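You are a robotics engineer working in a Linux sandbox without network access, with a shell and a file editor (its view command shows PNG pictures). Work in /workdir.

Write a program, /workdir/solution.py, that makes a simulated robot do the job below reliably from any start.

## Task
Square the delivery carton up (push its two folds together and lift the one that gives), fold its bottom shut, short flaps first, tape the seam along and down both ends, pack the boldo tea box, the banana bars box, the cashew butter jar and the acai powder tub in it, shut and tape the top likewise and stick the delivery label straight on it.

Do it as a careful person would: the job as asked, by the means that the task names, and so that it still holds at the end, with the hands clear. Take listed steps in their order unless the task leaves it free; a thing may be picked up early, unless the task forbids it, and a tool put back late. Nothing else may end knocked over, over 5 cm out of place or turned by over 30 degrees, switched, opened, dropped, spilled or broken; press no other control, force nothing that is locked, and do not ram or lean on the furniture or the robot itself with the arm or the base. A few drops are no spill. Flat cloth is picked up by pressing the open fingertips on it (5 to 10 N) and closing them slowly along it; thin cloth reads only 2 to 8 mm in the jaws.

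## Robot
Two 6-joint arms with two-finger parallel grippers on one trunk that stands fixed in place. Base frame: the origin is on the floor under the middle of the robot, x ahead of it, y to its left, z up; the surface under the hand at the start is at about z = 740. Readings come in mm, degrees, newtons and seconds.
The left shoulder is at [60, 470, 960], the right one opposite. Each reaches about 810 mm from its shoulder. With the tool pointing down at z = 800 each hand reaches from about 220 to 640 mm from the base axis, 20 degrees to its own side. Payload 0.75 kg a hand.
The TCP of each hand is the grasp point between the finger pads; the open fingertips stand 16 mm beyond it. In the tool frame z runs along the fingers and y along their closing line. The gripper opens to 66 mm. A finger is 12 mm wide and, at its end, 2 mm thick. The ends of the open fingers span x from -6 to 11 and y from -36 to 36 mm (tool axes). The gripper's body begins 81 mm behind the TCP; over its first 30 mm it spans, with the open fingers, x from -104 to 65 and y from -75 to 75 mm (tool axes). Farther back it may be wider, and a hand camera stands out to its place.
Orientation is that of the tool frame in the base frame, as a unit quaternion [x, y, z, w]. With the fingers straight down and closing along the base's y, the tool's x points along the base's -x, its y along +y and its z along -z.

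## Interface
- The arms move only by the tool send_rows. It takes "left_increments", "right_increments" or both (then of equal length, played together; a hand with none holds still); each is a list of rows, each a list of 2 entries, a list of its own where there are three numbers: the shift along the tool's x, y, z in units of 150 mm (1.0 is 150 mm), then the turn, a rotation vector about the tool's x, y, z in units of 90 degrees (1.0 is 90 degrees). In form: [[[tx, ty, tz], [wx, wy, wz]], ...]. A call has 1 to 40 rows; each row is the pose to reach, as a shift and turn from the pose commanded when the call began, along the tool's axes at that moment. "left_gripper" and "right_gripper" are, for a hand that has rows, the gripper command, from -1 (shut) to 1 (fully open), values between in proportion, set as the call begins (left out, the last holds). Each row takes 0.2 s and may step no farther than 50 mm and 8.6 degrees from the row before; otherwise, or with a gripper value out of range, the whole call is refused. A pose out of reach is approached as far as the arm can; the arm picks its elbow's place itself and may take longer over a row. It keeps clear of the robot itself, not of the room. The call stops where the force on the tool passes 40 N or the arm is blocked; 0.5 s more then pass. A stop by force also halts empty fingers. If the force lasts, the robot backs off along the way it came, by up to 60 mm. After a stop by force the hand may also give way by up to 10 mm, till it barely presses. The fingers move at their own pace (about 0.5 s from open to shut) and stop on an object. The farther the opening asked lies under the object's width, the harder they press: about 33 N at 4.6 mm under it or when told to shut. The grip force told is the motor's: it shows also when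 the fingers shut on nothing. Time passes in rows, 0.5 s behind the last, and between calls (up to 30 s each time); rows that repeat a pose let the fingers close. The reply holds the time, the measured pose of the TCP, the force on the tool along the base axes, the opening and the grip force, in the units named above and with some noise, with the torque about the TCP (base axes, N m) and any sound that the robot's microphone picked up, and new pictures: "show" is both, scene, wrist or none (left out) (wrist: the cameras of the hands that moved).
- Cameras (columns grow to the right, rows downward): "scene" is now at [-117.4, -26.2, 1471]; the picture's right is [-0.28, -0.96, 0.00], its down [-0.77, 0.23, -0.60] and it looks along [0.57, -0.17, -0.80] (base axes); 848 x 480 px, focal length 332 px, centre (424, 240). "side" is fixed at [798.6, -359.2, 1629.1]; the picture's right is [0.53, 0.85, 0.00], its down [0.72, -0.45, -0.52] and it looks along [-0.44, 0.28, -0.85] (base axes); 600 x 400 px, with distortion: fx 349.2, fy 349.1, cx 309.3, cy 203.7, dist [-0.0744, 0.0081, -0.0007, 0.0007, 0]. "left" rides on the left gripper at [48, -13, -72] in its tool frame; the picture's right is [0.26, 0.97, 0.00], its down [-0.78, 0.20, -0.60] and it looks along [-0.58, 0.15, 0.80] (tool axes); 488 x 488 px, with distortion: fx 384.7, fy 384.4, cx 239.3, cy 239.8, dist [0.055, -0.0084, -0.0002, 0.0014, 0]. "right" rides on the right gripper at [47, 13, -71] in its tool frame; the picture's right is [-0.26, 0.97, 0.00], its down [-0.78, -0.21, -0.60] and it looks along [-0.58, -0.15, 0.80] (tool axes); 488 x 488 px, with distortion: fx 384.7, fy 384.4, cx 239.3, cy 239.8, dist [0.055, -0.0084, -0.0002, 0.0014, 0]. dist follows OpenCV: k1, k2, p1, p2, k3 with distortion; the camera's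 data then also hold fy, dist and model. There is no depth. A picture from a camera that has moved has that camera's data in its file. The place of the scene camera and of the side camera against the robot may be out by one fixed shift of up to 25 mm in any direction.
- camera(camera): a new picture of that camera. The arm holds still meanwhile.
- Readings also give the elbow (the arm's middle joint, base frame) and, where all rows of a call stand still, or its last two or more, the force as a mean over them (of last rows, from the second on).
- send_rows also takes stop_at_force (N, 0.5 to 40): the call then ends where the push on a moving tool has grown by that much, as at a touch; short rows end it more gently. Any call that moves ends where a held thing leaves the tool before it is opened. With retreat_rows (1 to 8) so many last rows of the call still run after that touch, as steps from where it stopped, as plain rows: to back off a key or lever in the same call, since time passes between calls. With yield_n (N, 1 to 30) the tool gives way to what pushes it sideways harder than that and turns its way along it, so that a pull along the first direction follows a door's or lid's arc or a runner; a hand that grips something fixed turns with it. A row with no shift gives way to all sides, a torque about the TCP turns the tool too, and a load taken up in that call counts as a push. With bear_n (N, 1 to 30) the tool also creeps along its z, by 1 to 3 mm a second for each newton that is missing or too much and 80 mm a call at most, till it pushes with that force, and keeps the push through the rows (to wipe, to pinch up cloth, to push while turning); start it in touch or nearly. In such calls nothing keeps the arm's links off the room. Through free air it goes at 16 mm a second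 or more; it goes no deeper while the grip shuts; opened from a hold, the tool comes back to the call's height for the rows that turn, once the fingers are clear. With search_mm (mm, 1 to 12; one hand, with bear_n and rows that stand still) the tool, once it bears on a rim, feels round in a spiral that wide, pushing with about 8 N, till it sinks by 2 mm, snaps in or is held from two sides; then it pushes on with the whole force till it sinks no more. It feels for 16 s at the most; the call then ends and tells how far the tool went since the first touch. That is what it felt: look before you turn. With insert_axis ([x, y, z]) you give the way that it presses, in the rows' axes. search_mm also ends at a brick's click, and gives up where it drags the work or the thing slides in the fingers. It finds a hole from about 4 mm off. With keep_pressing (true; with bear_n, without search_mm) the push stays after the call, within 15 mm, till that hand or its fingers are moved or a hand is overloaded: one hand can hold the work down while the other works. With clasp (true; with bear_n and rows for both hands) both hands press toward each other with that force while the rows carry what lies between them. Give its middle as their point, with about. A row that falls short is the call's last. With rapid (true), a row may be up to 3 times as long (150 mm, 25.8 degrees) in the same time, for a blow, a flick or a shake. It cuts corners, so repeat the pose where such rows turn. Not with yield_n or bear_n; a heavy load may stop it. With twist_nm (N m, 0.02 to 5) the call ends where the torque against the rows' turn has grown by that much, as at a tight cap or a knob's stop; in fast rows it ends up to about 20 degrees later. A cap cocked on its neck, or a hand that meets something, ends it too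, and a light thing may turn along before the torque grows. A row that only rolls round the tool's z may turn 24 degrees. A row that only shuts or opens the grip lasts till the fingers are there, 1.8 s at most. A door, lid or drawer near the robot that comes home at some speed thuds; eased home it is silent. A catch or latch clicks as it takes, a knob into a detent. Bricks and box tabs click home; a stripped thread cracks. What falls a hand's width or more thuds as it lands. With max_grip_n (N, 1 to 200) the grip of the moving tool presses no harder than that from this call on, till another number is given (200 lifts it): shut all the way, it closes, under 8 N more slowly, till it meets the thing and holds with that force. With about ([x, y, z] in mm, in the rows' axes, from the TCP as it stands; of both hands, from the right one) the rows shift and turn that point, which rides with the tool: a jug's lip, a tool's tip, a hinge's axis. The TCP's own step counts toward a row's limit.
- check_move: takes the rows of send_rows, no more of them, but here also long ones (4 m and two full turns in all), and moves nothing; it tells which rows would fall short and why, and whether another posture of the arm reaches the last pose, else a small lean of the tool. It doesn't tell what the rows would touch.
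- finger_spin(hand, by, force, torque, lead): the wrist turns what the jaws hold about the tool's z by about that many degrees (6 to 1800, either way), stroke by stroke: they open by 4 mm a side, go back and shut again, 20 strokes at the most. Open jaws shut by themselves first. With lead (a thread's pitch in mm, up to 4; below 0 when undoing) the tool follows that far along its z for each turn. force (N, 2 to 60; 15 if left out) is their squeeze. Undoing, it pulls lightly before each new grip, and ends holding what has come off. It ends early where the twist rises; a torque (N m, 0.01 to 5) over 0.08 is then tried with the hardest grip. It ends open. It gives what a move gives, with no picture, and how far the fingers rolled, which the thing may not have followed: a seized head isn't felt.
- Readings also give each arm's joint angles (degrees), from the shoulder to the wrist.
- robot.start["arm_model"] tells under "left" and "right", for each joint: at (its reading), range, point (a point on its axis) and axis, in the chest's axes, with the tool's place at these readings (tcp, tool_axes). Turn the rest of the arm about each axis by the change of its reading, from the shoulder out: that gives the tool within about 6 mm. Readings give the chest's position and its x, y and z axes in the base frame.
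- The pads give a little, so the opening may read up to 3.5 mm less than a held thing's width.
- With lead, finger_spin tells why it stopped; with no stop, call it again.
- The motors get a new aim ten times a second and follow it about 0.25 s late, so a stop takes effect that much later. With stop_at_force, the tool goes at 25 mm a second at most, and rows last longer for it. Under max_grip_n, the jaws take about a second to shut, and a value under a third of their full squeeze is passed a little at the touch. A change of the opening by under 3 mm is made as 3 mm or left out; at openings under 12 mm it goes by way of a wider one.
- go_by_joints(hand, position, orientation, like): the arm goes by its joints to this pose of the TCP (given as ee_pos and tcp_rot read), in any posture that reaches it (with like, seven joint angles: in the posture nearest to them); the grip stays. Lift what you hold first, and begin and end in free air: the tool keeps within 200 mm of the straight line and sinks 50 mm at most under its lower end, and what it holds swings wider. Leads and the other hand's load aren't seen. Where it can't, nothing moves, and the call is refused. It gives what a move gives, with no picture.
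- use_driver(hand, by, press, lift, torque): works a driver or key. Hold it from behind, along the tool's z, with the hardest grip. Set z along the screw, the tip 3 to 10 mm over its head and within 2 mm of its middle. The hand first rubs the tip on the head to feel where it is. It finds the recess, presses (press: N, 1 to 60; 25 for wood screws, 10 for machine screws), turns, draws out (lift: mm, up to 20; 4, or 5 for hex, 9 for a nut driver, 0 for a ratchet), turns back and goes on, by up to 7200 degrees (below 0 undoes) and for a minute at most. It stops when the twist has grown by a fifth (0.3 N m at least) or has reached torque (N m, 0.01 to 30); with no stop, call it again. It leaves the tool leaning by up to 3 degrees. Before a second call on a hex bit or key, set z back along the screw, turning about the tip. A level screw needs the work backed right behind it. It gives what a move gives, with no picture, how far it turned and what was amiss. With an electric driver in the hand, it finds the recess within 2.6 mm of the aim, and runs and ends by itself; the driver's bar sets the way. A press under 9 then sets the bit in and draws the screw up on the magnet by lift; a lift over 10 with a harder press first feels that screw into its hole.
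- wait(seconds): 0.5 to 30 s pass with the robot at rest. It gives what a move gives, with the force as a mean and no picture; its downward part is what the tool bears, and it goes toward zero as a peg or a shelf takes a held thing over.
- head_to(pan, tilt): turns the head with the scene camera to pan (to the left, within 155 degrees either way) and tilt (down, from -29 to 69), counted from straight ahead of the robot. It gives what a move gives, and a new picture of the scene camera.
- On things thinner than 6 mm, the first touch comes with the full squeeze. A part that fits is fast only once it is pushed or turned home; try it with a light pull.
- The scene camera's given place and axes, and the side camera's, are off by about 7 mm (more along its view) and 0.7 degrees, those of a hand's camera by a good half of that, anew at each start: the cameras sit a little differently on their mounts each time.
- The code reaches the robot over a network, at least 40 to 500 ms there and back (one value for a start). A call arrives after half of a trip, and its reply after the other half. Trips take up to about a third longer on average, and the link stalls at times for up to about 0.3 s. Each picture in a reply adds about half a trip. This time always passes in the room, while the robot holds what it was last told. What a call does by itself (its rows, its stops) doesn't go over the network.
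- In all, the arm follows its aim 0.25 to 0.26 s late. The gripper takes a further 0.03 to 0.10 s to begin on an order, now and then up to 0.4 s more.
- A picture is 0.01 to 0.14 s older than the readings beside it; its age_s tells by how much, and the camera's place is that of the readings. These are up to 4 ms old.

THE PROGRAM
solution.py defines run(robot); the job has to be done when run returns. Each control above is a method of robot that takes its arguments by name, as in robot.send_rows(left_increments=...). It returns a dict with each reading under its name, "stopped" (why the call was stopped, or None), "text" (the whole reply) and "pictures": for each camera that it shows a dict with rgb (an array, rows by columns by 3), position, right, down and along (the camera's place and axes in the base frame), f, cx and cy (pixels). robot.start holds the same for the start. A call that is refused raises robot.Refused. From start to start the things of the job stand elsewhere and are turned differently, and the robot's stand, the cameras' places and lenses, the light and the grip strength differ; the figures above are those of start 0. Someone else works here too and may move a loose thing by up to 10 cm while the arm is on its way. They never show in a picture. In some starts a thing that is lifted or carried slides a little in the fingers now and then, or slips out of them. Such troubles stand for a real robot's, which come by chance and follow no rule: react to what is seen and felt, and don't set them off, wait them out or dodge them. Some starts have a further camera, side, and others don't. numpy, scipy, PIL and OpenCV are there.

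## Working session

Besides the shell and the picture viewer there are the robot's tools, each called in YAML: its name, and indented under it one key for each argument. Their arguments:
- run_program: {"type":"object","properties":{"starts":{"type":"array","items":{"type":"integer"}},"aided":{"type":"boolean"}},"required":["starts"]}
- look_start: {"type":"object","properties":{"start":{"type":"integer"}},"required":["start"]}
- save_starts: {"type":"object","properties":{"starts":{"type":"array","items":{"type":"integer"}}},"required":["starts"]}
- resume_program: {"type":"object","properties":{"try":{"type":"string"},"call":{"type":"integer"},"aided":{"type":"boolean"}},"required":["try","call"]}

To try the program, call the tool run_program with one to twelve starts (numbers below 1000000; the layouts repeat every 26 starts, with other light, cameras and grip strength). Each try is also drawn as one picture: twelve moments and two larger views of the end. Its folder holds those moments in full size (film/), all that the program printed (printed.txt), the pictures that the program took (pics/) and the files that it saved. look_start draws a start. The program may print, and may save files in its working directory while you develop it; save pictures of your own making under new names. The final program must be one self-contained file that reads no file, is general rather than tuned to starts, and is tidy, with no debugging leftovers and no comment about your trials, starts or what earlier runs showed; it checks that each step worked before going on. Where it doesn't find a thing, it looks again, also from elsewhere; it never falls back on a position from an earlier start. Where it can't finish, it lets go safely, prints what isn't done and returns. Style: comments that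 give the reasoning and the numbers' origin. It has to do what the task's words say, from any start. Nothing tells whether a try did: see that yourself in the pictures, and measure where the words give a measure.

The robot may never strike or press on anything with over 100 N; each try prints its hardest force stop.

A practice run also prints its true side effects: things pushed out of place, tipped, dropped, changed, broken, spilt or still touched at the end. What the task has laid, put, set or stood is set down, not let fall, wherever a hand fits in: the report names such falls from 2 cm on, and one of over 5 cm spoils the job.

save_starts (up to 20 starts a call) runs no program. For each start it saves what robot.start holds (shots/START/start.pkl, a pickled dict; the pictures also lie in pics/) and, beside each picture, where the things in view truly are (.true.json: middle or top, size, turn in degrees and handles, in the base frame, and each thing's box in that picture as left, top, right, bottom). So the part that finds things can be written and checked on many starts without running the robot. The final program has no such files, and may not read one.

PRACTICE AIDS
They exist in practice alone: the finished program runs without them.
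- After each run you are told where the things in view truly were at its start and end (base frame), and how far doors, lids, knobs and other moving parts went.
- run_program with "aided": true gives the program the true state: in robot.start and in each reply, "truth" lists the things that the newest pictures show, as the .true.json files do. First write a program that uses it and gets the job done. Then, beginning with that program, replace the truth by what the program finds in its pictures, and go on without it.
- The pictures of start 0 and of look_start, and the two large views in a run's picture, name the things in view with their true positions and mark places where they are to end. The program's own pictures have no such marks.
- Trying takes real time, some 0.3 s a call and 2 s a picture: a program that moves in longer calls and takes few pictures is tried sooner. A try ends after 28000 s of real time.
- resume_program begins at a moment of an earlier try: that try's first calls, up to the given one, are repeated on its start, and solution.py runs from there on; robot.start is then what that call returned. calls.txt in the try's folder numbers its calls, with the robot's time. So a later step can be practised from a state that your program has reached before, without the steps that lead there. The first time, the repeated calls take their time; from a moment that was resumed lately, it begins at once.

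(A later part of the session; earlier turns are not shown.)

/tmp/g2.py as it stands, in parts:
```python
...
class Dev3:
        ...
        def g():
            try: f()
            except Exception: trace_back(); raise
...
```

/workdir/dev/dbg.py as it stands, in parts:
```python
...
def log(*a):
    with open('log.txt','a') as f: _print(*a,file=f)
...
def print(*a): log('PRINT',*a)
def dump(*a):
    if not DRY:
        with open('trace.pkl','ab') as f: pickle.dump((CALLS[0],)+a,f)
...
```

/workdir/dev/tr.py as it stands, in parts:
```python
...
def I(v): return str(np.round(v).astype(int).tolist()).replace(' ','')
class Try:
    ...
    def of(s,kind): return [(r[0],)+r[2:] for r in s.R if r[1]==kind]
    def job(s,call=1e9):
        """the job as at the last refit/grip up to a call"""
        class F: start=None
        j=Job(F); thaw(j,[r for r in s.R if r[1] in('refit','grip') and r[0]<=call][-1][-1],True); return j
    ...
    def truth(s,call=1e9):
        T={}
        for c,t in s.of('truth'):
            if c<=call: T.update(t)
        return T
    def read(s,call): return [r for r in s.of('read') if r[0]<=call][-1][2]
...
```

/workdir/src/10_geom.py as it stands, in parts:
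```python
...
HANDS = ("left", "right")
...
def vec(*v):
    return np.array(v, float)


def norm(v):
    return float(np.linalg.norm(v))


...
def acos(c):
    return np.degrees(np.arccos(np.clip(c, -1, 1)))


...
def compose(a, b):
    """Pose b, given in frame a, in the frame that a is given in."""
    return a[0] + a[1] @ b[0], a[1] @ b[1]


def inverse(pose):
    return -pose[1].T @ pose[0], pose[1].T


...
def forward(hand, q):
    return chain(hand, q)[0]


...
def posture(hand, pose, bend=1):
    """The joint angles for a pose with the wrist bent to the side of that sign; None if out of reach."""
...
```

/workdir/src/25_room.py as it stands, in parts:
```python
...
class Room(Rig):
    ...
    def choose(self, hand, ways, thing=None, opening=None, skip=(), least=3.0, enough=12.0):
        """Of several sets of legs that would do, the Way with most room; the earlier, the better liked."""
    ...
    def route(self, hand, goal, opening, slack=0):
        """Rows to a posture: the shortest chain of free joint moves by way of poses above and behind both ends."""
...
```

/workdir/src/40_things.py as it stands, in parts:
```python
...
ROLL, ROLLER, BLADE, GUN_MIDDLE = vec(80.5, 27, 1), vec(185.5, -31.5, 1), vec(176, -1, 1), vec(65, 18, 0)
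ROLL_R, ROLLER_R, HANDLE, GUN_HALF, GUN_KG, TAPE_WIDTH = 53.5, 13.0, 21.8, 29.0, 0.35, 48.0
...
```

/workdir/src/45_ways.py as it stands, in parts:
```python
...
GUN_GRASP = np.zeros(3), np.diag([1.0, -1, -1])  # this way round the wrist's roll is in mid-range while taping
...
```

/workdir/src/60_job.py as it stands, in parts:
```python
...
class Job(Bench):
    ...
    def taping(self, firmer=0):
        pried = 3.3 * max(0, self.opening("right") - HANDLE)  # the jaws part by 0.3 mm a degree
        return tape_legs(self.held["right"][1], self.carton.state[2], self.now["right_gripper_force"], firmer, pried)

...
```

```bash
cd /workdir && ls runs/097_start128 | head -20; grep -n "^ *626" runs/097_start128/calls.txt | cut -c1-600; cat dev/tr.py | head -60; sed -n 1,208p src/20_rig.py
```

```text
calls.txt
ck0.pkl
ck1.pkl
ck10.pkl
ck11.pkl
ck2.pkl
ck3.pkl
ck4.pkl
ck5.pkl
ck6.pkl
ck7.pkl
ck8.pkl
ck9.pkl
end.pkl
film
film.png
log.txt
pics
printed.txt
solution.py
626:626 1084.2 s send_rows
"""reading a try's trace"""
from pv import *
DRY=True; exec(open('/workdir/dev/dbg.py').read().split('def freeze')[1].split('def trace_back')[0].join(['import io\ndef freeze','']))
def I(v): return str(np.round(v).astype(int).tolist()).replace(' ','')
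class Try:
    def __init__(s,name):
        if isinstance(name,int): name=sorted(glob.glob(f'/workdir/runs/*_start{name}'))[-1]
        s.d=d=name if '/' in name else '/workdir/runs/'+name; s.R=[]; f=open(d+'/trace.pkl','rb')
        while f.peek(1): s.R.append(pickle.load(f))
        s.cal=next((r[2:] for r in s.R if r[1]=='cal'),None)
    def of(s,kind): return [(r[0],)+r[2:] for r in s.R if r[1]==kind]
    def job(s,call=1e9):
        """the job as at the last refit/grip up to a call"""
        class F: start=None
        j=Job(F); thaw(j,[r for r in s.R if r[1] in('refit','grip') and r[0]<=call][-1][-1],True); return j
    def view(s,id,j=None):
        _,cam,q,o=[r for r in s.of('view') if r[0]==id][0]; ids=[r[0] for r in s.of('view') if r[1]==cam]; f=sorted(glob.glob(f'{s.d}/pics/*_{cam}.png'),key=lambda f:int(f.split('/')[-1].split('_')[0]))[ids.index(id)-len(ids)-(cam=='scene')][:-4]; c=json.load(open(f+'.json')); c['rgb']=cv2.imread(f+'.png')[:,:,::-1].copy()
        v=View(cam,c,q,o); v.id=id; return (j or s.job()).develop(v)
    def truth(s,call=1e9):
        T={}
        for c,t in s.of('truth'):
            if c<=call: T.update(t)
        return T
    def read(s,call): return [r for r in s.of('read') if r[0]<=call][-1][2]
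def show(ims,n=4):
    cv2.imwrite('/workdir/v/a.png',grid(ims,min(n,len(ims))))
if os.path.exists('/workdir/v/a.png'): os.remove('/workdir/v/a.png')
# -------------------------------------------------------------------- motion
# How the soft joints miss their aim, fitted to aimed and read joint angles:
# degrees per N m of weight, and the lag by friction, which grows with the
# weight at the shoulder.
SAG = vec(0, 0.16, 0.08, 0.65, 0.27, 0)
LAG = vec(0.14, 0.14, 0.42, 0.25, 0.28, 0.2)
LAG_PER_NM = vec(0, 0.095, 0, 0, 0, 0)
GIVE = vec(0.45, 0.13, 0.13, 0.4, 0.6, 0)  # degrees per N m, from pressing on a table
ROW_MM, ROW_DEG, ROW_JOINT = 45.0, 7.6, 14.0  # a row's limits, less room for that correction
WIDE = 66.0
ASTRAY = 25.0  # in free air no hand misses its aim by that much, unless the robot has dropped its command


def pose_in(reply, hand):
    return vec(*reply[hand + "_ee_pos"]), Rotation.from_quat(reply[hand + "_tcp_rot"]).as_matrix()


def split_rows(start, rows):
    """Rows, each a pose for every hand, with more put in where a step is too long."""
    split = [start]
    for row in rows:
        legs = list(zip(split[-1], row))
        parts = 1 + int(max(max(norm(b[0] - a[0]) / 49.5, norm(turn_of(a[1].T @ b[1])) / 8.4) for a, b in legs))
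        split += [[between(a, b, (k + 1) / parts) for a, b in legs] for k in range(parts)]
    return split[1:]


def giving(hand, q, push):
    """The degrees by which the joints give way under a push of the tool."""
    (p, _), axes, points = chain(hand, q)
    return GIVE * (np.cross(p - points, push) * axes).sum(1) / 1000


class Arm:
    """One arm's aim, and the command that brings the soft joints there."""

    def __init__(self, hand):
        self.hand = hand
        self.zero = np.zeros(6)  # true joint angles less their readings
        self.way = np.zeros(6)   # which way each joint last moved
        self.trim = np.zeros(6)  # what settling has added to the aim
        self.load = 0.0          # kg in the hand
        self.push = np.zeros(3)  # N that the tool is to press with
        self.q = None            # the joint angles aimed at
        self.sent = None         # the pose that the robot holds as commanded

    @property
    def aim(self):
        return forward(self.hand, self.q)

    def command(self, q):
        self.way = np.clip(self.way + (q - self.q) / 0.2, -1, 1)
        self.trim = self.trim * np.exp(-np.abs(q - self.q).max() / 60)  # it holds for one posture only
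        self.q = q
        torques = weight_torques(self.hand, q, self.load)
        lag = (LAG + LAG_PER_NM * np.abs(torques)) * self.way
        return q + self.trim - self.zero - SAG * torques + lag + giving(self.hand, q, self.push)


class Rig:
    """The robot, moved by true poses in the base frame."""

    def __init__(self, robot):
        self.robot = robot
        self.now = robot.start
        self.arms = {hand: Arm(hand) for hand in HANDS}
        self.heard = []

    def call(self, name, **arguments):
        reply = getattr(self.robot, name)(**arguments)
        if "time_s" in reply:
            self.now = reply
        for line in re.findall(r"heard: (.*)", reply["text"]):
            self.heard += re.findall(r"\w+", line)
        return reply

    def read_joints(self, hand):
        return np.delete(vec(*self.now[hand + "_joint angles"]), 2)

    def read_pose(self, hand):
        return pose_in(self.now, hand)

    def joints(self, hand):
        return self.read_joints(hand) + self.arms[hand].zero

    def pose(self, hand):
        """Where the TCP truly is. The read pose is finer than the rounded joint angles."""
        (p, R), (p0, R0) = forward(hand, self.joints(hand)), forward(hand, self.read_joints(hand))
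        read = self.read_pose(hand)
        return read[0] + p - p0, R @ R0.T @ read[1]

    def miss(self, hand):
        return self.pose(hand)[0] - self.arms[hand].aim[0]

    def opening(self, hand):
        return self.now[hand + "_opening"]

    def swing(self, hand, q):
        """Go to a posture by the robot's own joint move, which also crosses a straight wrist."""
        arm = self.arms[hand]
        if arm.q is None:
            arm.q = self.joints(hand)
        before = arm.q, arm.way, arm.trim
        arm.trim, arm.push = np.zeros(6), np.zeros(3)
        command = arm.command(q)
        p, R = forward(hand, command)
        try:
            reply = self.call("go_by_joints", hand=hand, position=p.tolist(),
                              orientation=Rotation.from_matrix(R).as_quat().tolist(),
                              like=np.insert(command, 2, 0).tolist())
        except self.robot.Refused as why:
            arm.q, arm.way, arm.trim = before
            raise Trouble(f"the {hand} arm refuses a joint move: {why}")
        arm.sent = p, R
        if reply["stopped"]:
            self.lose_track(reply["stopped"])

    def lose_track(self, why):
        """After a stop the robot takes the measured poses as the commanded ones."""
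        for hand, arm in self.arms.items():
            arm.q, arm.sent, arm.trim = self.joints(hand), self.read_pose(hand), np.zeros(6)
        raise Trouble(f"a move was stopped: {why}")

    def play(self, tracks, grip=None, push=None, **options):
        """Send tracks of joint angles, a row each. By hand: grip, openings in mm; push, forces in N."""
        for hand in tracks:
            self.arms[hand].push = (push or {}).get(hand, np.zeros(3))
        rows = [[forward(hand, self.arms[hand].command(q)) for hand, q in zip(tracks, step)]
                for step in zip(*tracks.values())]
        for _ in range(len(rows) // 20 + 8):
            rows = split_rows([self.arms[hand].sent for hand in tracks], rows)
            arguments = dict(options)
            for hand, poses in zip(tracks, zip(*rows[:40])):
                p0, R0 = self.arms[hand].sent
                arguments[hand + "_increments"] = [
                    [(R0.T @ (p - p0) / 150).tolist(), (turn_of(R0.T @ R) / 90).tolist()] for p, R in poses]
                if grip and hand in grip:
                    arguments[hand + "_gripper"] = float(2 * grip[hand] / WIDE - 1)
            try:
                reply, done = self.call("send_rows", **arguments), 40
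            except self.robot.Refused as why:
                for hand in tracks:
                    self.arms[hand].q = self.joints(hand)
                raise Trouble(f"a move was refused: {why}")
            for hand, pose in zip(tracks, rows[:40][-1]):
                self.arms[hand].sent = self.read_pose(hand) if reply["stopped"] else pose
            # A board that touches both open fingers counts as held, and the call ends when it leaves one.
            loss = re.search(r"row (\d+) \((\w+) hand\): the held thing left", reply["stopped"] or "")
            if loss and not self.arms[loss[2]].load:
                done = max(0, int(loss[1]) - 2)
            elif reply["stopped"] or "out of reach" in reply["text"]:
                self.lose_track(reply["stopped"] or "a row fell short")
            rows = rows[done:]
            if not rows:
                return reply
        self.lose_track("something keeps catching in the fingers")

    def tracks(self, ways, pace=ROW_MM, start=None):
        """Joint angles along straight lines through each hand's poses, the hands in step."""
        q = {hand: (start or {}).get(hand, self.arms[hand].q) for hand in ways}
        tracks = {hand: [] for hand in ways}
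        for leg in range(len(next(iter(ways.values())))):
            ends = {hand: (forward(hand, q[hand]), ways[hand][leg]) for hand in ways}
            rows = max(max(norm(b[0] - a[0]) / pace, norm(turn_of(a[1].T @ b[1])) / ROW_DEG)
                       for a, b in ends.values())
            step = 1 / max(1, np.ceil(rows - 1e-6))
            done = 0.0
            while done < 1 - 1e-6:
                # Near a straight wrist the forearm spins fast, so the row is cut down.
                for share in (1, 0.5, 0.25, 0.12):
                    t = min(1.0, done + step * share)
                    new = {hand: posture(hand, between(*ends[hand], t), q[hand][4]) for hand in ways}
                    if all(new[hand] is not None and np.abs(new[hand] - q[hand]).max() < ROW_JOINT
                           for hand in ways):
                        break
                else:
                    raise Trouble("out of reach: " + ", ".join(
                        f"{hand} {ends[hand][1][0].round()} from {q[hand].round()}" for hand in ways))
                q, done = new, t
                for hand in ways:
                    tracks[hand].append(q[hand])
        return tracks

    def move(self, ways, pace=ROW_MM, grip=None, push=None):
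        """Move each hand through its list of poses; pace is in mm a row."""
        return self.play(self.tracks(ways, pace), grip, push)

    def grip(self, rows=3, force=200, **openings):
        """Set openings. The rows give a late gripper time: 0.5 s to begin and 0.5 s to shut."""
        return self.play({hand: [self.arms[hand].q] * rows for hand in openings}, openings, max_grip_n=force)

    def settle(self, *hands, within=1.5):
        """Correct what the joints still miss their aim by. Only for a hand in free air."""
        for _ in range(2):
            off = [hand for hand in hands if norm(self.miss(hand)) > within]
            if not off:
                return
            if max(norm(self.miss(hand)) for hand in off) > ASTRAY:
                raise Trouble("an arm is not where it was sent")
            for hand in off:
                arm = self.arms[hand]
                error = np.clip(arm.q - self.joints(hand), -1.5, 1.5)
                error[np.abs(error) < 0.12] = 0
                arm.trim = arm.trim + error
                arm.way = np.where(error != 0, np.sign(error), arm.way)
            self.play({hand: [self.arms[hand].q] for hand in off})
```

```bash
cd /workdir && cat dev/dbg.py | cut -c1-260; grep -n "BENT" src/10_geom.py
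```

```text
# ================= development only
import os,pickle,signal,sys,threading,time,base64,zlib,traceback,io
np.set_printoptions(precision=1, suppress=True, linewidth=170)
DRY=globals().get('DRY',False); T0=time.time(); CALLS=[0]; RIG=[]; TRUTH={}; FRESH={}
def watchdog(seconds):
    def bite():
        threading.Event().wait(seconds); log('WATCHDOG'); os._exit(3)
    threading.Thread(target=bite,daemon=True).start(); signal.alarm(int(seconds)+30)
def log(*a):
    with open('log.txt','a') as f: _print(*a,file=f)
_print=print
def print(*a): log('PRINT',*a)
def dump(*a):
    if not DRY:
        with open('trace.pkl','ab') as f: pickle.dump((CALLS[0],)+a,f)
def I(v): return str(np.round(v).astype(int).tolist()).replace(' ','')
def tsum():
    T={n.replace('delivery carton','C').strip():t for n,t in FRESH.items()}; s=''
    if 'C' in T: s+='C%s y%d t%d '%(I(T['C']['centre']),T['C']['yaw'],T['C']['tilt'])
    for w in('left','right'):
        if 'C %s wall'%w in T: s+='W%d '%(T['C %s wall'%w]['now']); break
    for e in('bottom','top'):
        a=[(str(int(T['C %s %s flap'%(w,e)]['now'])) if 'C %s %s flap'%(w,e) in T else '?') for w in('left','right','front','back')]
        if set(a)-{'?','0'}: s+=e[0].upper()+':'+','.join(a)+' '
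    return s
def patch(cls):
    def deco(f):
        old=getattr(cls,f.__name__); setattr(cls,f.__name__,lambda self,*a,**k:f(old,self,*a,**k))
    return deco
class Dev:
  @patch(Rig)
  def call(old,self,name,**a):
    try: r=old(self,name,**a)
    except self.robot.Refused as e: log('  ! refused',name,str(e)[:300]); raise
    CALLS[0]+=1
    odd=[l for l in r['text'].split('\n') if l and not l.startswith(('left_','right_','time_s','chest','head pan','taken','left joints allow','right joints allow'))]
    if odd or r['stopped']: log('  !',CALLS[0],name,odd,r['stopped'])
    if r.get('truth'):
        FRESH.clear(); FRESH.update({t['name']:t for t in r['truth']}); TRUTH.update(FRESH); dump('truth',dict(FRESH))
    if 'time_s' in r: dump('read',r['time_s'],{h:dict(q=self.arms[h].q,pose=self.pose(h),F=r[h+'_ft_force'],M=r[h+'_moment'],o=self.opening(h)) for h in HANDS})
    return r
  @patch(Bench)
  def shoot(old,self,camera):
    v=old(self,camera); v.id=CALLS[0]; dump('view',camera,v.joints,v.openings); return v
  @patch(Bench)
  def calibrate(old,self):
    r=old(self); dump('cal',self.errors,self.whites); log('  zeros',[a.zero for a in self.arms.values()]); return r
  @patch(Bench)
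  def refit(old,self,thing,views,*a,**k):
    dump('refit',thing.name,[v.id for v in views],freeze(self)); s=thing.state.copy(); ok=old(self,thing,views,*a,**k)
    dump('fitted',thing.name,thing.state.copy(),ok)
    if not DRY: log('    see',thing.name,[v.id for v in views][:3],'%.2f'%match(views,thing.parts,self.screens(thing),mark_step(thing))[0],I(thing.state),'d'+I(thing.state-s) if ok else 'NO')
    return ok
  @patch(Job)
  def check_gun(old,self,hand='right'):
    g=self.held[hand][1]; dump('grip',hand,freeze(self)); r=old(self); d=compose(inverse(g),self.held[hand][1]); log('    grip',d[0],turn_of(d[1])); return r
  @patch(Room)
  def do(old,self,names,*ways):
    for n in names.split():
        old(self,n,*ways); FRESH.clear()
        if SNAP and not DRY and n not in('over','near'): self.shoot('scene')
        if not DRY: log('  #%d t%.0f %s'%(CALLS[0],self.now['time_s'],n),*['%s m%s F%s o%.0f'%(w.hand[0].upper(),I(w.frame[1].T@self.miss(w.hand)),I(w.frame[1].T@self.now[w.hand+'_ft_force']),self.opening(w.hand)) for w in ways],tsum())
  @patch(Room)
  def route(old,self,hand,goal,opening,slack=0):
    if slack: log('    SLACK',hand,slack)
    return old(self,hand,goal,opening,slack)
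  @patch(Room)
  def choose(old,self,hand,ways,thing=None,opening=None,skip=(),**k):
    seen=[]; t=time.time()
    def spy():
        for w in ways: seen.append(w); yield w
    try: w=old(self,hand,spy(),thing,opening,skip,**k)
    except Trouble:
        LAST[:]=self,hand,seen,thing,thing and thing.state.copy(),opening,skip; raise
    log('    chose',hand[0].upper(),list(w.legs)[1:3],[i for i,v in enumerate(seen) if v is w.legs],'gap %.0f'%self.judge(w,self.gauge(hand,opening,skip))[0],I(w.start)); return w
LAST=[]
def why():
    self,hand,ways,thing,state,opening,skip=LAST; g=self.gauge(hand,opening,skip)
    if thing: thing.state=state
    W=[w for legs in ways for b in(1,-1) for w in [Way(hand,legs,thing,opening,b)] if all(posture(hand,p,b) is not None for p in w.poses())]
    J=[self.judge(w,g)[0] for w in W]; log('  WHY',hand,ways and list(ways[0]),len(W),'reachable of',len(ways),np.round(sorted(J)[-6:]))
    if J and max(J)>-1e9:
        w=W[int(np.argmax(J))]; S=self.swept(w); log('    [',*[n+I([g(posture(hand,p,w.bend)) for p in w.poses(n)]) for n in w.legs])
        log('   ',{n:round(v) for n,v in [(t.name,gap_between(S,t.parts)) for t in self.things if t not in skip]+[('table',gap_between(S,self.obstacles()[:1])),('stand',gap_between(S,STAND))]+[(h,gap_of_spheres(S,self.body(h)(self.arms[h].q))) for h in HANDS i
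    elif ways:
        w=Way(hand,ways[0],thing)
        for b in(1,-1): log('   ',[(n,round(norm(p[0]-p[1][:,2]*HAND-SHOULDER[hand]))) if posture(hand,p,b) is None else I(posture(hand,p,b)[3:]) for n in w.legs for p in w.poses(n)])
def freeze(job):
    things={t.name:t for t in [job.table,job.carton,job.gun,job.feeder,job.leaflet,job.label,job.hanging_label,*job.berths]}
    class P(pickle.Pickler):
        def persistent_id(s,o):
            if isinstance(o,Thing): return 'T'+o.name
            if callable(o) and globals().get(getattr(o,'__name__',None)) is o and getattr(o,'__module__',None)==__name__: return 'G'+o.__name__
    f=io.BytesIO()
    P(f).dump(({k:v for k,v in vars(job).items() if k not in('robot','now','berths','dice')},{n:{k:v for k,v in vars(t).items() if getattr(v,'__name__','')!='<lambda>'} for n,t in things.items()},{k:v for k,v in job.now.items() if k.startswith(HANDS)}))
    return f.getvalue()
def thaw(job,b,now=False):
    things={t.name:t for t in [job.table,job.carton,job.gun,job.feeder,job.leaflet,job.label,job.hanging_label,*job.berths]}
    class U(pickle.Unpickler):
        def persistent_load(s,i): return things.get(i[1:],job.table) if i[0]=='T' else globals()[i[1:]]
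    a,b,c=U(io.BytesIO(b)).load(); vars(job).update(a)
    for n,d in b.items(): vars(things[n]).update(d)
    if now: job.now=c
def trace_back():
    L=traceback.format_exc(chain=False).splitlines(); log('  EXC',L[-1][:300],'<',' < '.join(l.split(', in ')[-1]+':'+l.split('line ')[1].split(',')[0] for l in L[::-1] if l.startswith('  File') and 'lambda' not in l))
    if 'no room or reach' in L[-1] and LAST: why()
class Done(BaseException): pass
class Dev2:
  @patch(Job)
  def recover(old,job):
    if DRY and not os.environ.get('REC') or globals().get('ONCE'): raise Done
    log('  RECOVER')
    try: old(job)
    except Exception: trace_back(); raise
  @patch(Job)
  def stages(old,job):
    RIG[:]=[job]; first=0
    if 'RESUME' in globals():
        first,CALLS[0],b=min(map(pickle.loads,pickle.loads(zlib.decompress(base64.b64decode(RESUME)))),key=lambda c:thaw(job,c[2],True) or sum(norm(vec(*job.now[h+'_joint angles'])-job.robot.start[h+'_joint angles']) for h in HANDS))
        thaw(job,b); job.now=job.robot.start
    def wrapped(k,name,stage):
        def go():
            if k>=UPTO: raise Done
            log('== %d %s #%d t%.0f real %.0f'%(k,name,CALLS[0],job.now['time_s'],time.time()-T0))
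            if not os.path.exists('ck%d.pkl'%k): pickle.dump((k,CALLS[0],freeze(job)),open('ck%d.pkl'%k,'wb'))
            try: stage()
            except Exception: trace_back(); raise
        return name,go
    return [wrapped(k,*s) for k,s in enumerate(old(job))][first:]
_run=run
def run(robot):
    watchdog(LIMIT)
    try: _run(robot)
    except Done: pass
    except Trouble: pass
    except Exception: trace_back()
    log('END #%d t%.0f real %.0f'%(CALLS[0],RIG[0].now['time_s'],time.time()-T0))
    open('end.pkl','wb').write(freeze(RIG[0]))
    if not DRY:
        for c in('scene','left','right'): RIG[0].shoot(c)
        robot.head_to(pan=150,tilt=0)
192:BENT = 8.0       # rows fall short where the wrist is straighter than this
238:    return q if np.all(q >= LOWEST) and np.all(q <= HIGHEST) and abs(q[4]) >= BENT else None
```

```bash
cd /workdir/dev && cat > x10.py <<'E'
from tr import *
for n,c in(('097_start128',626),('085_start22',736)):
    t=Try(n)
    for r in t.of('read'):
        if c-2<=r[0]<=c+1:
            a=r[2]['right']; R=compose(a['pose'],inverse(GUN_GRASP))[1]
            print(r[0],r[1],'aim',I(a['q']),'is',I(posture('right',a['pose'],1)) if posture('right',a['pose'],1) is not None else None,I(a['pose'][0]),a['F'],a['M'],a['o'],'nose',R[:,0],'toolz',a['pose'][1][:,2],'tooly',a['pose'][1][:,1])
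    T=t.truth(c+10)
    print({k:v for k,v in T.items() if 'gun' in k or 'dispens' in k})
# all flips with the gun
import re
for d in sorted(sum([glob.glob('/workdir/runs/%s_start*'%r) for r in ('087','090','097')],[])):
    t=Try(d); calls={int(l.split()[0]):l.split()[3] for l in open(d+'/calls.txt') if l.split()[0].isdigit()}
    Rd=t.of('read')
    for m in re.finditer(r"#(\d+) t(\d+) up R .* o2\d.*\n    chose R \['behind",open(d+'/log.txt').read()):
        c=int(m[1]); k=next((k for k in range(c,c+5) if calls.get(k)=='go_by_joints'),None)
        if k:
            a=t.read(k-1)['right']; R=compose(a['pose'],inverse(GUN_GRASP))[1]
            print(d[-11:],I(a['q']),I(a['pose'][0]),'g',np.round(a['pose'][1][2],1),a['o'])
E
python3 x10.py
```

```text
624 1069.9 aim [-12,56,56,0,69,149] is [-12,55,56,0,68,148] [609,-586,773] [-0.2, -0.2, 3.9] [0.07, 0.1, 0.01] 22.9 nose [0.9 0.3 0. ] toolz [ 0. -0. -1.] tooly [ 0.3 -0.9  0. ]
625 1075.5 aim [-31,50,67,33,107,127] is [-31,50,67,32,107,128] [463,-592,854] [3.6, -2.2, -10.5] [-0.39, 0.15, -0.01] 21.8 nose [ 0.9  0.3 -0. ] toolz [-0.3  0.8 -0.6] tooly [ 0.2 -0.6 -0.8]
626 1084.2 aim [-4,8,92,-9,10,67] is [-7,7,91,-1,13,71] [636,-537,1140] [0.7, -1.0, -0.4] [0.08, 0.05, -0.02] 0.0 nose [-0.   0.9 -0.3] toolz [ 0.9 -0.1 -0.3] tooly [0.4 0.3 0.9]
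627 1086.2 aim [-7,7,91,-1,13,71] is [-7,7,91,-1,13,71] [636,-537,1140] [-0.7, -0.2, -0.8] [0.11, 0.08, 0.01] 0.0 nose [-0.   0.9 -0.3] toolz [ 0.9 -0.1 -0.3] tooly [0.4 0.3 0.9]
{}
734 1208.5 aim [-67,51,78,32,116,115] is [-67,51,78,32,116,117] [279,-747,854] [1.2, -2.0, -11.0] [-0.32, 0.32, 0.01] 21.8 nose [ 1.  -0.1 -0. ] toolz [ 0.1  0.9 -0.3] tooly [-0.1 -0.3 -0.9]
736 1216.8 aim [-9,11,81,-22,10,89] is [-22,7,80,14,20,87] [609,-677,1207] [2.1, -0.5, 1.2] [-0.12, 0.07, -0.04] 0.0 nose [0.3 0.9 0.2] toolz [ 0.9 -0.3 -0.3] tooly [ 0.2 -0.3  0.9]
737 1218.8 aim [-22,7,80,14,20,87] is [-22,7,80,14,20,87] [609,-677,1207] [2.5, -0.3, 1.5] [-0.08, 0.05, -0.02] 0.0 nose [0.3 0.9 0.2] toolz [ 0.9 -0.3 -0.3] tooly [ 0.2 -0.3  0.9]
{'green tape gun': {'name': 'green tape gun', 'centre': [327.0, -748.0, 871.0], 'size': [307.0, 125.0, 58.0], 'yaw': -6.0, 'tilt': 72, 'foot_top_z': [801.0, 940.0], 'handles': [[233.0, -744.0, 855.0]]}}
087_start26 [-29,29,81,53,10,105] [643,-768,1008] g [ 0.9  0.3 -0.4] 21.8
087_start26 [-33,-2,100,58,10,70] [528,-737,1171] g [ 0.6  0.8 -0.2] 21.8
087_start27 [-30,26,71,78,10,120] [665,-776,1135] g [ 0.9 -0.3 -0.2] 21.9
087_start27 [-11,14,75,55,10,67] [680,-563,1227] g [ 0.5  0.9 -0.1] 21.9
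087_start29 [-18,24,77,51,10,92] [695,-648,1088] g [ 0.8  0.6 -0.3] 21.6
087_start30 [-15,21,71,56,10,141] [701,-609,1177] g [ 0.9 -0.3 -0.1] 21.9
087_start30 [-7,28,64,76,10,80] [751,-521,1163] g [ 0.9  0.4 -0.1] 21.9
087_start32 [-45,12,75,71,10,123] [524,-882,1248] g [ 1.  -0.2 -0. ] 21.9
087_start32 [0,3,79,47,10,72] [632,-440,1296] g [0.5 0.9 0. ] 21.9
087_start33 [-25,15,79,31,10,90] [640,-715,1166] g [ 0.5  0.8 -0.2] 21.8
087_start33 [-32,27,75,39,10,109] [641,-805,1059] g [ 0.8  0.5 -0.4] 21.8
087_start34 [12,31,70,72,10,116] [729,-295,1072] g [ 1.  -0.2 -0.3] 21.8
087_start34 [-21,26,70,38,10,103] [699,-695,1117] g [ 0.7  0.6 -0.3] 21.8
087_start36 [6,3,76,28,10,113] [623,-396,1317] g [0.7 0.7 0. ] 22.0
087_start36 [-26,29,74,16,10,97] [667,-761,1039] g [ 0.3  0.8 -0.4] 21.6
087_start38 [4,14,76,-49,10,103] [689,-455,1202] g [-0.6  0.8 -0.1] 21.8
087_start38 [-36,28,72,71,10,114] [627,-846,1101] g [ 1.  -0.1 -0.2] 21.8
087_start39 [-37,27,65,44,10,141] [624,-860,1151] g [ 1.  -0.1 -0.2] 22.0
087_start39 [-19,9,73,19,10,88] [634,-655,1278] g [ 0.3  1.  -0. ] 22.0
087_start45 [-15,24,75,-7,10,102] [697,-649,1096] g [ 0.1  0.9 -0.3] 21.9
087_start46 [-21,28,70,77,10,162] [712,-686,1113] g [ 0.5 -0.9 -0.2] 21.8
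087_start46 [-26,26,64,27,10,93] [681,-756,1162] g [ 0.5  0.9 -0.2] 21.8
090_start28 [0,12,81,54,10,114] [674,-444,1195] g [ 1.   0.2 -0.2] 21.8
090_start28 [15,9,65,24,10,100] [627,-310,1352] g [0.5 0.8 0.1] 21.8
090_start31 [-2,14,71,-7,10,114] [690,-488,1237] g [ 0.3  1.  -0.1] 21.8
090_start31 [-9,11,82,6,10,54] [665,-560,1179] g [-0.5  0.8 -0.2] 21.8
090_start37 [-21,12,74,42,10,149] [646,-668,1248] g [ 1.  -0.2 -0.1] 21.8
090_start37 [-10,20,87,78,10,140] [689,-552,1062] g [ 0.7 -0.6 -0.3] 21.8
090_start40 [-4,19,74,-12,10,97] [708,-522,1158] g [-0.1  1.  -0.2] 21.7
090_start40 [-22,14,80,27,10,99] [635,-696,1171] g [ 0.6  0.8 -0.2] 21.7
090_start42 [-9,15,83,57,10,133] [682,-543,1135] g [ 0.9 -0.2 -0.3] 21.7
090_start42 [5,3,84,0,10,82] [632,-419,1243] g [-0.2  1.  -0.1] 21.7
090_start43 [-14,3,79,31,10,95] [619,-591,1294] g [ 0.6  0.8 -0. ] 21.9
090_start43 [-6,0,73,7,10,62] [602,-521,1369] g [-0.4  0.9  0.1] 21.9
090_start44 [-25,9,74,-7,10,66] [609,-727,1260] g [-0.5  0.8 -0.1] 21.8
090_start44 [-25,2,88,60,10,103] [589,-685,1233] g [ 0.9  0.3 -0.1] 21.8
090_start47 [-4,10,81,-11,10,84] [666,-513,1199] g [-0.3  0.9 -0.2] 21.7
090_start47 [-3,19,79,9,10,84] [701,-498,1112] g [ 0.   0.9 -0.3] 21.8
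090_start48 [-46,12,75,59,10,130] [511,-893,1240] g [ 1.  -0.1 -0.1] 21.8
090_start48 [-18,13,83,-90,10,75] [640,-692,1182] g [-1.  -0.3 -0.1] 21.8
090_start49 [-8,20,82,2,10,97] [692,-554,1085] g [ 0.1  0.9 -0.4] 21.6
090_start49 [-23,4,90,-15,10,80] [586,-702,1178] g [-0.4  0.9 -0.3] 21.8
090_start50 [5,17,82,8,10,118] [688,-408,1108] g [ 0.5  0.8 -0.3] 21.6
090_start50 [-2,18,81,-6,10,76] [695,-496,1109] g [-0.3  0.9 -0.3] 21.9
090_start51 [-20,18,79,-1,10,113] [659,-691,1125] g [ 0.3  0.9 -0.3] 21.8
090_start51 [-16,16,78,49,10,74] [679,-619,1168] g [ 0.5  0.8 -0.2] 21.8
97_start116 [-11,7,80,27,10,80] [645,-568,1247] g [ 0.3  1.  -0.1] 21.8
97_start116 [-8,9,83,58,10,117] [657,-519,1213] g [ 1.   0.1 -0.1] 21.8
97_start117 [-38,8,72,11,10,93] [537,-830,1296] g [ 0.2  1.  -0. ] 21.8
97_start117 [-16,5,76,11,10,96] [623,-624,1289] g [ 0.3  1.  -0. ] 21.8
97_start118 [-11,15,75,48,10,87] [685,-560,1204] g [ 0.7  0.7 -0.1] 21.8
97_start118 [-11,-4,86,23,10,101] [587,-553,1302] g [ 0.5  0.8 -0. ] 21.8
97_start119 [-39,16,75,68,10,117] [577,-847,1198] g [ 1.  -0.1 -0.1] 21.7
97_start119 [0,12,68,67,10,100] [677,-439,1300] g [1.  0.3 0.1] 21.7
97_start120 [-2,18,81,-6,10,110] [693,-500,1103] g [ 0.2  0.9 -0.3] 21.7
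97_start120 [-4,9,80,67,10,83] [665,-479,1239] g [ 0.9  0.5 -0.1] 21.8
97_start121 [-13,3,86,22,10,89] [622,-586,1228] g [ 0.3  0.9 -0.2] 21.6
97_start121 [-4,10,79,19,10,100] [669,-499,1223] g [ 0.4  0.9 -0.1] 21.6
97_start122 [-6,5,89,46,10,78] [638,-503,1196] g [ 0.5  0.8 -0.2] 21.8
97_start122 [-46,18,90,67,10,110] [509,-893,1053] g [ 0.9 -0.  -0.4] 21.8
97_start123 [-28,6,75,36,10,106] [591,-725,1293] g [ 0.8  0.6 -0. ] 21.8
97_start123 [-1,17,70,7,10,134] [705,-474,1212] g [ 0.8  0.6 -0.1] 21.8
97_start123 [-6,20,79,35,10,72] [703,-513,1117] g [ 0.3  0.9 -0.3] 21.8
97_start125 [-16,8,72,11,10,99] [634,-630,1297] g [ 0.3  1.  -0. ] 21.8
97_start125 [-25,13,88,56,10,105] [624,-700,1122] g [ 0.9  0.3 -0.3] 21.8
97_start126 [-33,15,71,2,10,71] [591,-814,1230] g [-0.3  0.9 -0.1] 21.9
97_start126 [-33,5,73,61,10,109] [563,-755,1340] g [1.  0.2 0.1] 21.9
97_start127 [3,7,90,-84,10,65] [652,-473,1176] g [-0.9 -0.3 -0.2] 21.7
97_start127 [-12,10,71,-1,10,76] [656,-592,1280] g [-0.3  1.  -0. ] 21.7
97_start128 [-14,17,72,-26,10,92] [680,-639,1206] g [-0.4  0.9 -0.1] 22.0
```

```bash
cd /workdir && awk 'length>120' src/*.py; grep -n -i -E "\b(trial|trials|tries|try [0-9]|start [0-9]|starts|runs?|earlier|practice|debug|truth|measured|fitted to|showed)\b" src/*.py | cut -c1-170; sed -n 1,40p src/10_geom.py; python3 -m pyflakes --version 2>/dev/null
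```

```text
src/20_rig.py:2:# How the soft joints miss their aim, fitted to aimed and read joint angles:
src/20_rig.py:119:        """After a stop the robot takes the measured poses as the commanded ones."""
src/25_room.py:178:        """Of several sets of legs that would do, the Way with most room; the earlier, the better liked."""
src/30_sight.py:19:# The tones of things less the table's, measured in pictures under many lights.
src/45_ways.py:306:        begin=pressing(-1, -8, (96, r, 95), (50, r, 97)), run=pressing(-1, -8, (-65, r, 90), pace=12),
src/50_bench.py:77:    def refit(self, thing, views, starts=None, rise=0):
src/50_bench.py:85:        for start in starts or [thing.state]:
src/60_job.py:29:        self.unbroken = False  # whether the strip in hand was heard to run from wall to wall
src/60_job.py:147:        # Pushing across its own plane the arm is so soft that its command would run too far ahead of it.
src/60_job.py:514:        """Run on to the near edge. The height of the hand meanwhile shows whether the gun has slid in the jaws."""
src/60_job.py:515:        self.roll("run")
src/60_job.py:522:        """Run the strip down the near wall and cut it; tells whether it came there unbroken."""
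src/60_job.py:552:        """Hold the long flaps down and run one strip from the far wall over the seam down the near wall."""
src/60_job.py:719:def run(robot):
"""Erect a carton, tape its bottom, pack four goods, tape its top and label it.

The arms are soft and their readings are some degrees off, so the robot first calibrates its joints
and cameras against each other. Things are then found by fitting their shapes to edges in the
pictures. Each piece of work is a set of possible ways in the frame of the thing worked on; the one
with most room is taken, after a last look. When a step's check fails, the hands draw back,
everything is sought afresh, and the step goes on from where it had got to.
"""
import itertools
import re
from collections import namedtuple
from functools import cached_property

import cv2
import numpy as np
from scipy.sparse.csgraph import dijkstra
from scipy.spatial.distance import cdist
from scipy.spatial.transform import Rotation

# Millimetres and degrees throughout; a pose is (position, matrix of axes).
X, Y, Z = np.eye(3)
TABLE = 740.0  # about the height of its top, as given
HANDS = ("left", "right")


class Trouble(Exception):
    """A step cannot be done, or its check shows that it did not work."""


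class Cramped(Trouble):
    """An arm has no room or no reach for a step."""


def possible(action, *arguments, **more):
    """What an action gives; None if it cannot be done."""
    try:
        return action(*arguments, **more)
    except Trouble:
        return None
```

```bash
cd /workdir && sed -n 108,273p src/50_bench.py
```

```text
        yaws = np.arange(*(yaws or thing.yaws), atan2(14, reach))
        others, step = self.screens(thing), 2 * mark_step(thing)
        guesses = [sweep(thing.at, np.r_[thing.state[:4], angles], view, others, step, cells, yaws)
                   for angles in dict.fromkeys([tuple(thing.state[4:]), *thing.guesses])]
        return self.refit(thing, [view, *more], [thing.state, *guesses[0], *(some[0] for some in guesses[1:] if some)])

    def search_fallen(self, good, view):
        """Seek a good upright anywhere, and toppled where its colour shows nearby; that has to match twice as well."""
        state, cells = good.state, cells_round(good.state[:2], 240, 6)
        spots = cells[view.likeness(cells @ np.eye(2, 3) + (self.top + 25) * Z, good.colour) > 0.4]
        found = [(1e-6, good.tilt, state)]
        for tilt in good.tilts if len(spots) else (0,):
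            good.tip(tilt)
            score = self.search(good, view, cells[cdist(cells, spots).min(1) < 35] if tilt else None)
            found.append((score * (not tilt or score > 1.9 * SURE), tilt, good.state))
            good.state = state
        score, tilt, good.state = max(found, key=lambda one: one[0])
        good.tip(tilt)
        return score > SURE

    def scan(self, thing, views, index, values):
        """Set one of a thing's measures to that of some values at which it matches best."""
        others, step = self.screens(thing), mark_step(thing)
        thing.state = max((np.r_[thing.state[:index], value, thing.state[index + 1:]] for value in values),
                          key=lambda state: match(views, thing.at(state), others, step)[0])

    def find_table(self, view):
        """Its far edge and its ends give its place; at its near edge the picture darkens most toward the robot."""
        table, depths = self.table, np.arange(620, 820, 2)
        for guess in sweep(table.at, vec(0, 0, TABLE, 0, 720), view, self.screens(table), 100,
                           cells_round((1000, -180), (160, 280), 10), np.arange(*table.yaws, 1.0)):
            lines = guess[:3] + (np.linspace(-600 * Y, 600 * Y, 80) - depths[:, None, None] * X) @ rot_z(guess[3]).T
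            bright = look_up(view.tones, view.project(lines))[..., 0]
            drops = np.clip(bright[:-6] - bright[6:], -1, 1).mean(1)
            table.state = np.r_[guess[:4], depths[3 + drops.argmax()]]
            if self.refit(table, [view]):
                return
        raise Trouble("the table's edges do not show")

    def inside_table(self, points):
        """How far inside the table's edges points lie."""
        top, = self.table.parts
        return (top.half[:2] - np.abs((points[..., :2] - top.middle[:2]) @ top.axes[:2, :2])).min(-1)

    def follow(self, thing, within=24, hands=()):
        """See where a thing has got to, with the head's camera and those of some hands; tells how far off it was."""
        view, *more = self.look("scene", *hands)
        before = thing.state
        yaws = before[3] + np.clip(thing.yaws - np.mean(thing.yaws), -min(30, within / 2), min(30, within / 2))
        if not self.search(thing, view, cells_round(before[:2], within, 4 + within / 60), tuple(yaws), more):
            raise Trouble(f"the {thing.name} is not where it should be")
        return norm(thing.state[:2] - before[:2]) + abs(thing.state[3] - before[3])

    def confirm(self, thing, hands=()):
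        """Make sure that no one has moved a thing since it was last seen, unless the hand has proved to hide it."""
        off = possible(self.follow, thing, STRAY, hands)
        if off is None and thing not in self.hidden:
            self.hidden.add(thing)
            raise Trouble(f"the {thing.name} does not show")
        self.hidden.discard(thing)
        if off and off > 12:
            raise Trouble(f"the {thing.name} has been moved")

    def watch(self, hand, eyes, target):
        """A picture of a place by a hand's camera, from one of some points."""
        picture = self.robot.start["pictures"][hand]
        p, R = pose_in(self.robot.start, hand)
        mount = inverse(compose(inverse((p, R)), (vec(*picture["position"]), tool(picture["along"], R[:, 1]))))
        poses = [compose((eye, tool(target - eye, Y + 0.01 * X) @ rot_z(roll)), mount)
                 for eye in eyes for roll in range(0, 360, 30)]
        self.travel(self.choose(hand, (dict(over=leg(pose)) for pose in poses), least=ROOMY, enough=ROOMY))
        return self.look(hand)[0]

    def find(self, *things):
        """Seek things with the arms out of the way; where the head's camera fails, the hands' look from above."""
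        self.park(*(hand for hand in HANDS if not self.arms[hand].push.any()))
        view, = self.look("scene")
        lost = [thing for thing in things if not self.refit(thing, [view]) or thing.loose]
        self.things = [thing for thing in self.things if thing not in lost]
        for hand, y in ((None, 0), ("left", 250), ("left", 0), ("right", -250), ("right", -550)):
            if hand and lost and not self.arms[hand].push.any():
                eyes = [vec(x, (y + SHOULDER[hand][1]) / 2, 1200) for x in (380, 300)]
                view = self.watch(hand, eyes, vec(480, y, self.top))
                self.park(hand)
            for thing in list(lost):
                if (self.search_fallen if isinstance(thing, Good) else self.search)(thing, view):
                    lost.remove(thing)
                    self.things.append(thing)
        self.things += lost
        self.hidden -= set(lost)
        if lost:
            raise Trouble("not to be found: " + ", ".join(thing.name for thing in lost))

    def reach(self, *ways):
        """Travel to where ways begin, and look once more from there before the hands close in."""
        thing, hands = ways[0].thing, [way.hand for way in ways]
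        self.travel(*ways)
        self.settle(*hands)
        self.confirm(thing, hands)
        self.do("over", *ways)
        self.settle(*hands)

    def centre(self, way):
        """Where the cameras disagree, the hand's own knows best whether a thing lies between the fingers."""
        hand, thing, shifts = way.hand, way.thing, cells_round((0, 0), 21, 2) @ np.eye(2, 3)
        scores = match(self.look(hand), thing.parts, self.screens(thing), mark_step(thing), shifts)
        closing = unit(self.pose(hand)[1][:, 1] * (1, 1, 0))
        off = shifts[scores.argmax()] @ closing
        if scores.max() > SURE and abs(off) > 3:
            thing.state = np.r_[thing.state[:3] + off * closing, thing.state[3:]]
            self.do("over", way)
            self.settle(hand)

    def take(self, way, width, force, kg):
        """Grip a way's thing and lift it."""
        hand, thing = way.hand, way.thing
        self.reach(way)
        self.centre(way)
        self.do("down", way)
        self.grip(rows=6, force=force, **{hand: 0})
        if abs(self.opening(hand) - width) > 7:
            raise Trouble(f"the fingers missed the {thing.name}")
        self.things.remove(thing)
        self.held[hand] = thing, inverse(way.legs["down"].poses[-1])
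        self.arms[hand].load = kg
        self.do("up", way)

    def let_go(self, hand, opening):
        thing, grip = self.held.pop(hand)
        p, R = compose(self.pose(hand), grip)
        thing.state = np.r_[p[:2], thing.state[2], atan2(R[1, 0], R[0, 0]), thing.state[4:]]
        self.things.append(thing)
        self.arms[hand].load = 0.0
        self.grip(**{hand: opening})

    def set_down(self, way):
        self.travel(Stand(way.hand, way.start))
        self.settle(way.hand)
        self.do("down", way)
        self.let_go(way.hand, way.opening)
        self.do("up", way)

    def put_back(self, hand, *onto):
        thing, grip = self.held[hand]
        poses = [compose((thing.state[:3] + Z, rot_z(thing.state[3] + yaw)), inverse(grip)) for yaw in ASKEW]
        self.set_down(self.choose(hand, (put_legs(pose, 75) for pose in poses), None, WIDE, onto, least=0))

    def withdraw(self):
        """After a trouble: let go of the carton, draw the hands back, and note what has dropped out of them."""
        self.call("wait", seconds=1.5)  # by then emptied fingers have shut
        for hand in HANDS:
            arm = self.arms[hand]
            if arm.load and self.opening(hand) < 9:
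                self.let_go(hand, 30)
            elif hand not in self.held and self.opening(hand) < 9:
                self.grip(**{hand: 20})
            (p, R), gap = arm.aim, self.gauge(hand)
            if gap(arm.q) < ROOMY or arm.push.any():
                back = 0 if hand in self.held else -R[:, 2]
                for way in ([40 * back + 10 * Z, 80 * back + 30 * Z], [30 * back + 10 * Z, 80 * Z], [80 * Z], [30 * Z]):
                    if possible(self.move, {hand: [(p + by, R) for by in way]}, 20):
                        break
            if norm(self.miss(hand)) > ASTRAY / 2:
                self.take_charge(hand)
```

```bash
cd /workdir/dev && cat > x11.py <<'E'
from tr import *
t=Try('097_start128'); j=t.job(625); r=t.read(625); node=t.read(626)['right']['q']
for h in HANDS: j.arms[h].q=r[h]['q']
j.things.remove(j.gun); j.held['right']=j.gun,inverse(GUN_GRASP); j.arms['right'].load=GUN_KG
j.now['right_opening']=21.8; j.now['right_gripper_force']=t.job(t.of('grip')[0][0]).now['right_gripper_force']; print('grip',j.now['right_gripper_force'])
goal=j.choose("right", [j.taping()], j.carton, None, (j.carton, "left", "stand"), least=-10).start; q0=r['right']['q']; print(q0,goal,node)
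best=(9,0)
for off in range(200000,900000):
    b=np.random.PCG64(0); b.advance(off); g=np.random.Generator(b)
    u=g.random(600); n=g.standard_normal((600,6))
    d=q0+np.outer(u,goal-q0)+n*vec(20,20,20,40,25,25)+vec(0,-15,0,0,0,0)
    e=np.abs(d-node)[:,[0,1,2,3,5]].max(1).min()
    if e<best[0]: best=e,off; print(best,flush=True)
    if e<0.003: break
pickle.dump(best,open('/tmp/off.pkl','wb'))
b=np.random.PCG64(0); b.advance(best[1]); j.dice=np.random.Generator(b)
T=j.route('right',goal,0); last=None; pickle.dump(T,open('/tmp/route128.pkl','wb'))
for k,q in enumerate(T):
    P=forward('right',q); p,R=compose(P,inverse(GUN_GRASP)); m=p+R@GUN_MIDDLE
    print(k+1,I(q),'tcp',I(P[0]),'g',np.round(P[1][2],2),'lean',round(acos(abs(P[1][2,2]))),'v',last is not None and round(5*norm(m-last)))
    last=m
E
timeout 560 python3 x11.py
```

```text
grip 21.9
[-30.9  49.6  67.2  32.7 106.9 126.6] [  7.2  24.4  94.5 -70.7 -59.2  59.3] [-3.6  7.9 92.5 -8.6 10.  67.4]
(np.float64(8.819552380594338), 200002)
(np.float64(8.173306991985264), 200004)
(np.float64(6.808897655463326), 200008)
(np.float64(5.937416867578413), 200009)
(np.float64(5.277392028424899), 200027)
(np.float64(4.165353769707556), 200044)
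(np.float64(4.11016634102214), 200112)
(np.float64(3.8926925619977517), 200241)
(np.float64(3.0783858603188303), 200397)
(np.float64(2.871325355598108), 200813)
(np.float64(2.765916368062639), 201688)
(np.float64(2.0493705955703856), 243260)
(np.float64(1.8318076163213277), 243529)
(np.float64(1.4779542233617633), 243597)
(np.float64(1.2335694525323468), 251113)
(np.float64(0.7475358600653692), 488130)
(np.float64(0.2894264292209243), 488477)
(np.float64(0.0), 489077)
1 [-33,44,68,36,108,127] tcp [469,-599,899] g [ 0.1 -0.8 -0.6] lean 53 v False
2 [-34,39,70,38,108,127] tcp [468,-605,942] g [ 0.1 -0.8 -0.6] lean 52 v 240
3 [-36,33,71,41,109,128] tcp [464,-608,984] g [ 0.2 -0.8 -0.6] lean 52 v 238
4 [-37,28,72,44,110,128] tcp [457,-609,1026] g [ 0.3 -0.7 -0.6] lean 52 v 236
5 [-39,22,73,47,110,128] tcp [446,-608,1066] g [ 0.4 -0.7 -0.6] lean 52 v 233
6 [-41,17,74,50,111,129] tcp [433,-604,1106] g [ 0.4 -0.7 -0.6] lean 53 v 230
7 [-42,11,75,52,112,129] tcp [417,-597,1143] g [ 0.5 -0.6 -0.6] lean 54 v 228
8 [-44,6,77,55,112,129] tcp [399,-587,1178] g [ 0.6 -0.6 -0.6] lean 55 v 225
9 [-46,0,78,58,113,129] tcp [380,-575,1211] g [ 0.6 -0.5 -0.6] lean 56 v 222
10 [-44,0,78,57,106,127] tcp [404,-579,1207] g [ 0.7 -0.5 -0.6] lean 55 v 110
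11 [-42,1,78,55,99,125] tcp [428,-585,1204] g [ 0.7 -0.4 -0.6] lean 54 v 105
12 [-41,1,78,54,92,122] tcp [450,-592,1203] g [ 0.8 -0.3 -0.6] lean 54 v 100
13 [-39,1,77,52,85,120] tcp [472,-599,1203] g [ 0.8 -0.2 -0.6] lean 55 v 95
14 [-37,1,77,51,78,117] tcp [492,-606,1205] g [ 0.8 -0.1 -0.6] lean 56 v 90
15 [-35,2,77,50,71,115] tcp [511,-614,1209] g [ 0.8  0.  -0.5] lean 58 v 85
16 [-34,2,77,48,64,113] tcp [528,-621,1215] g [ 0.8  0.1 -0.5] lean 60 v 81
17 [-32,2,77,47,57,110] tcp [544,-628,1223] g [ 0.8  0.2 -0.5] lean 63 v 77
18 [-30,2,77,45,50,108] tcp [558,-635,1232] g [ 0.8  0.3 -0.4] lean 66 v 73
19 [-28,2,77,44,43,105] tcp [571,-640,1243] g [ 0.8  0.4 -0.3] lean 70 v 71
20 [-27,3,77,43,35,103] tcp [582,-645,1256] g [ 0.8  0.5 -0.3] lean 74 v 69
21 [-25,3,78,39,34,100] tcp [588,-640,1242] g [ 0.7  0.6 -0.3] lean 73 v 115
22 [-23,3,79,35,32,98] tcp [594,-634,1229] g [ 0.7  0.7 -0.3] lean 71 v 113
23 [-21,4,81,31,30,95] tcp [600,-627,1217] g [ 0.6  0.8 -0.3] lean 70 v 111
24 [-20,4,82,27,28,92] tcp [605,-620,1205] g [ 0.5  0.8 -0.3] lean 69 v 108
25 [-18,5,83,23,26,89] tcp [610,-612,1195] g [ 0.4  0.8 -0.4] lean 69 v 106
26 [-16,5,84,19,24,87] tcp [615,-603,1184] g [ 0.3  0.9 -0.4] lean 68 v 103
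27 [-14,6,85,15,22,84] tcp [620,-593,1175] g [ 0.2  0.9 -0.4] lean 68 v 100
28 [-12,6,86,11,20,81] tcp [624,-582,1166] g [ 0.1  0.9 -0.4] lean 68 v 98
29 [-11,6,88,7,18,78] tcp [629,-570,1157] g [-0.1  0.9 -0.4] lean 68 v 95
30 [-9,7,89,3,16,76] tcp [633,-557,1149] g [-0.2  0.9 -0.4] lean 69 v 92
31 [-7,7,90,-1,14,73] tcp [636,-543,1141] g [-0.3  0.9 -0.4] lean 69 v 89
32 [-5,8,91,-5,12,70] tcp [639,-528,1133] g [-0.4  0.8 -0.3] lean 69 v 86
33 [-4,8,92,-9,10,67] tcp [642,-512,1126] g [-0.5  0.8 -0.3] lean 70 v 84
34 [-4,8,92,-9,-10,67] tcp [655,-502,1193] g [-0.5  0.9 -0. ] lean 90 v 354
35 [-3,9,93,-14,-14,67] tcp [660,-487,1191] g [-0.6  0.8  0. ] lean 88 v 68
36 [-2,11,93,-19,-18,66] tcp [665,-469,1187] g [-0.7  0.7  0.1] lean 86 v 76
37 [-1,12,93,-24,-22,65] tcp [668,-449,1182] g [-0.7  0.7  0.1] lean 85 v 85
38 [0,13,93,-29,-26,65] tcp [669,-427,1175] g [-0.8  0.6  0.1] lean 83 v 95
39 [1,15,93,-34,-30,64] tcp [668,-403,1167] g [-0.8  0.5  0.1] lean 83 v 104
40 [2,16,94,-40,-35,63] tcp [665,-379,1157] g [-0.9  0.4  0.1] lean 82 v 113
41 [3,18,94,-45,-39,63] tcp [660,-354,1145] g [-0.9  0.4  0.1] lean 83 v 121
42 [4,19,94,-50,-43,62] tcp [652,-329,1132] g [-0.9  0.3  0.1] lean 83 v 129
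43 [4,20,94,-55,-47,61] tcp [641,-305,1117] g [-1.   0.2  0.1] lean 84 v 136
44 [5,22,94,-60,-51,61] tcp [628,-281,1100] g [-1.   0.2  0.1] lean 86 v 142
45 [6,23,94,-66,-55,60] tcp [612,-260,1082] g [-1.   0.1  0. ] lean 88 v 147
46 [7,24,95,-71,-59,59] tcp [594,-240,1063] g [-1.   0.1  0. ] lean 90 v 152
```

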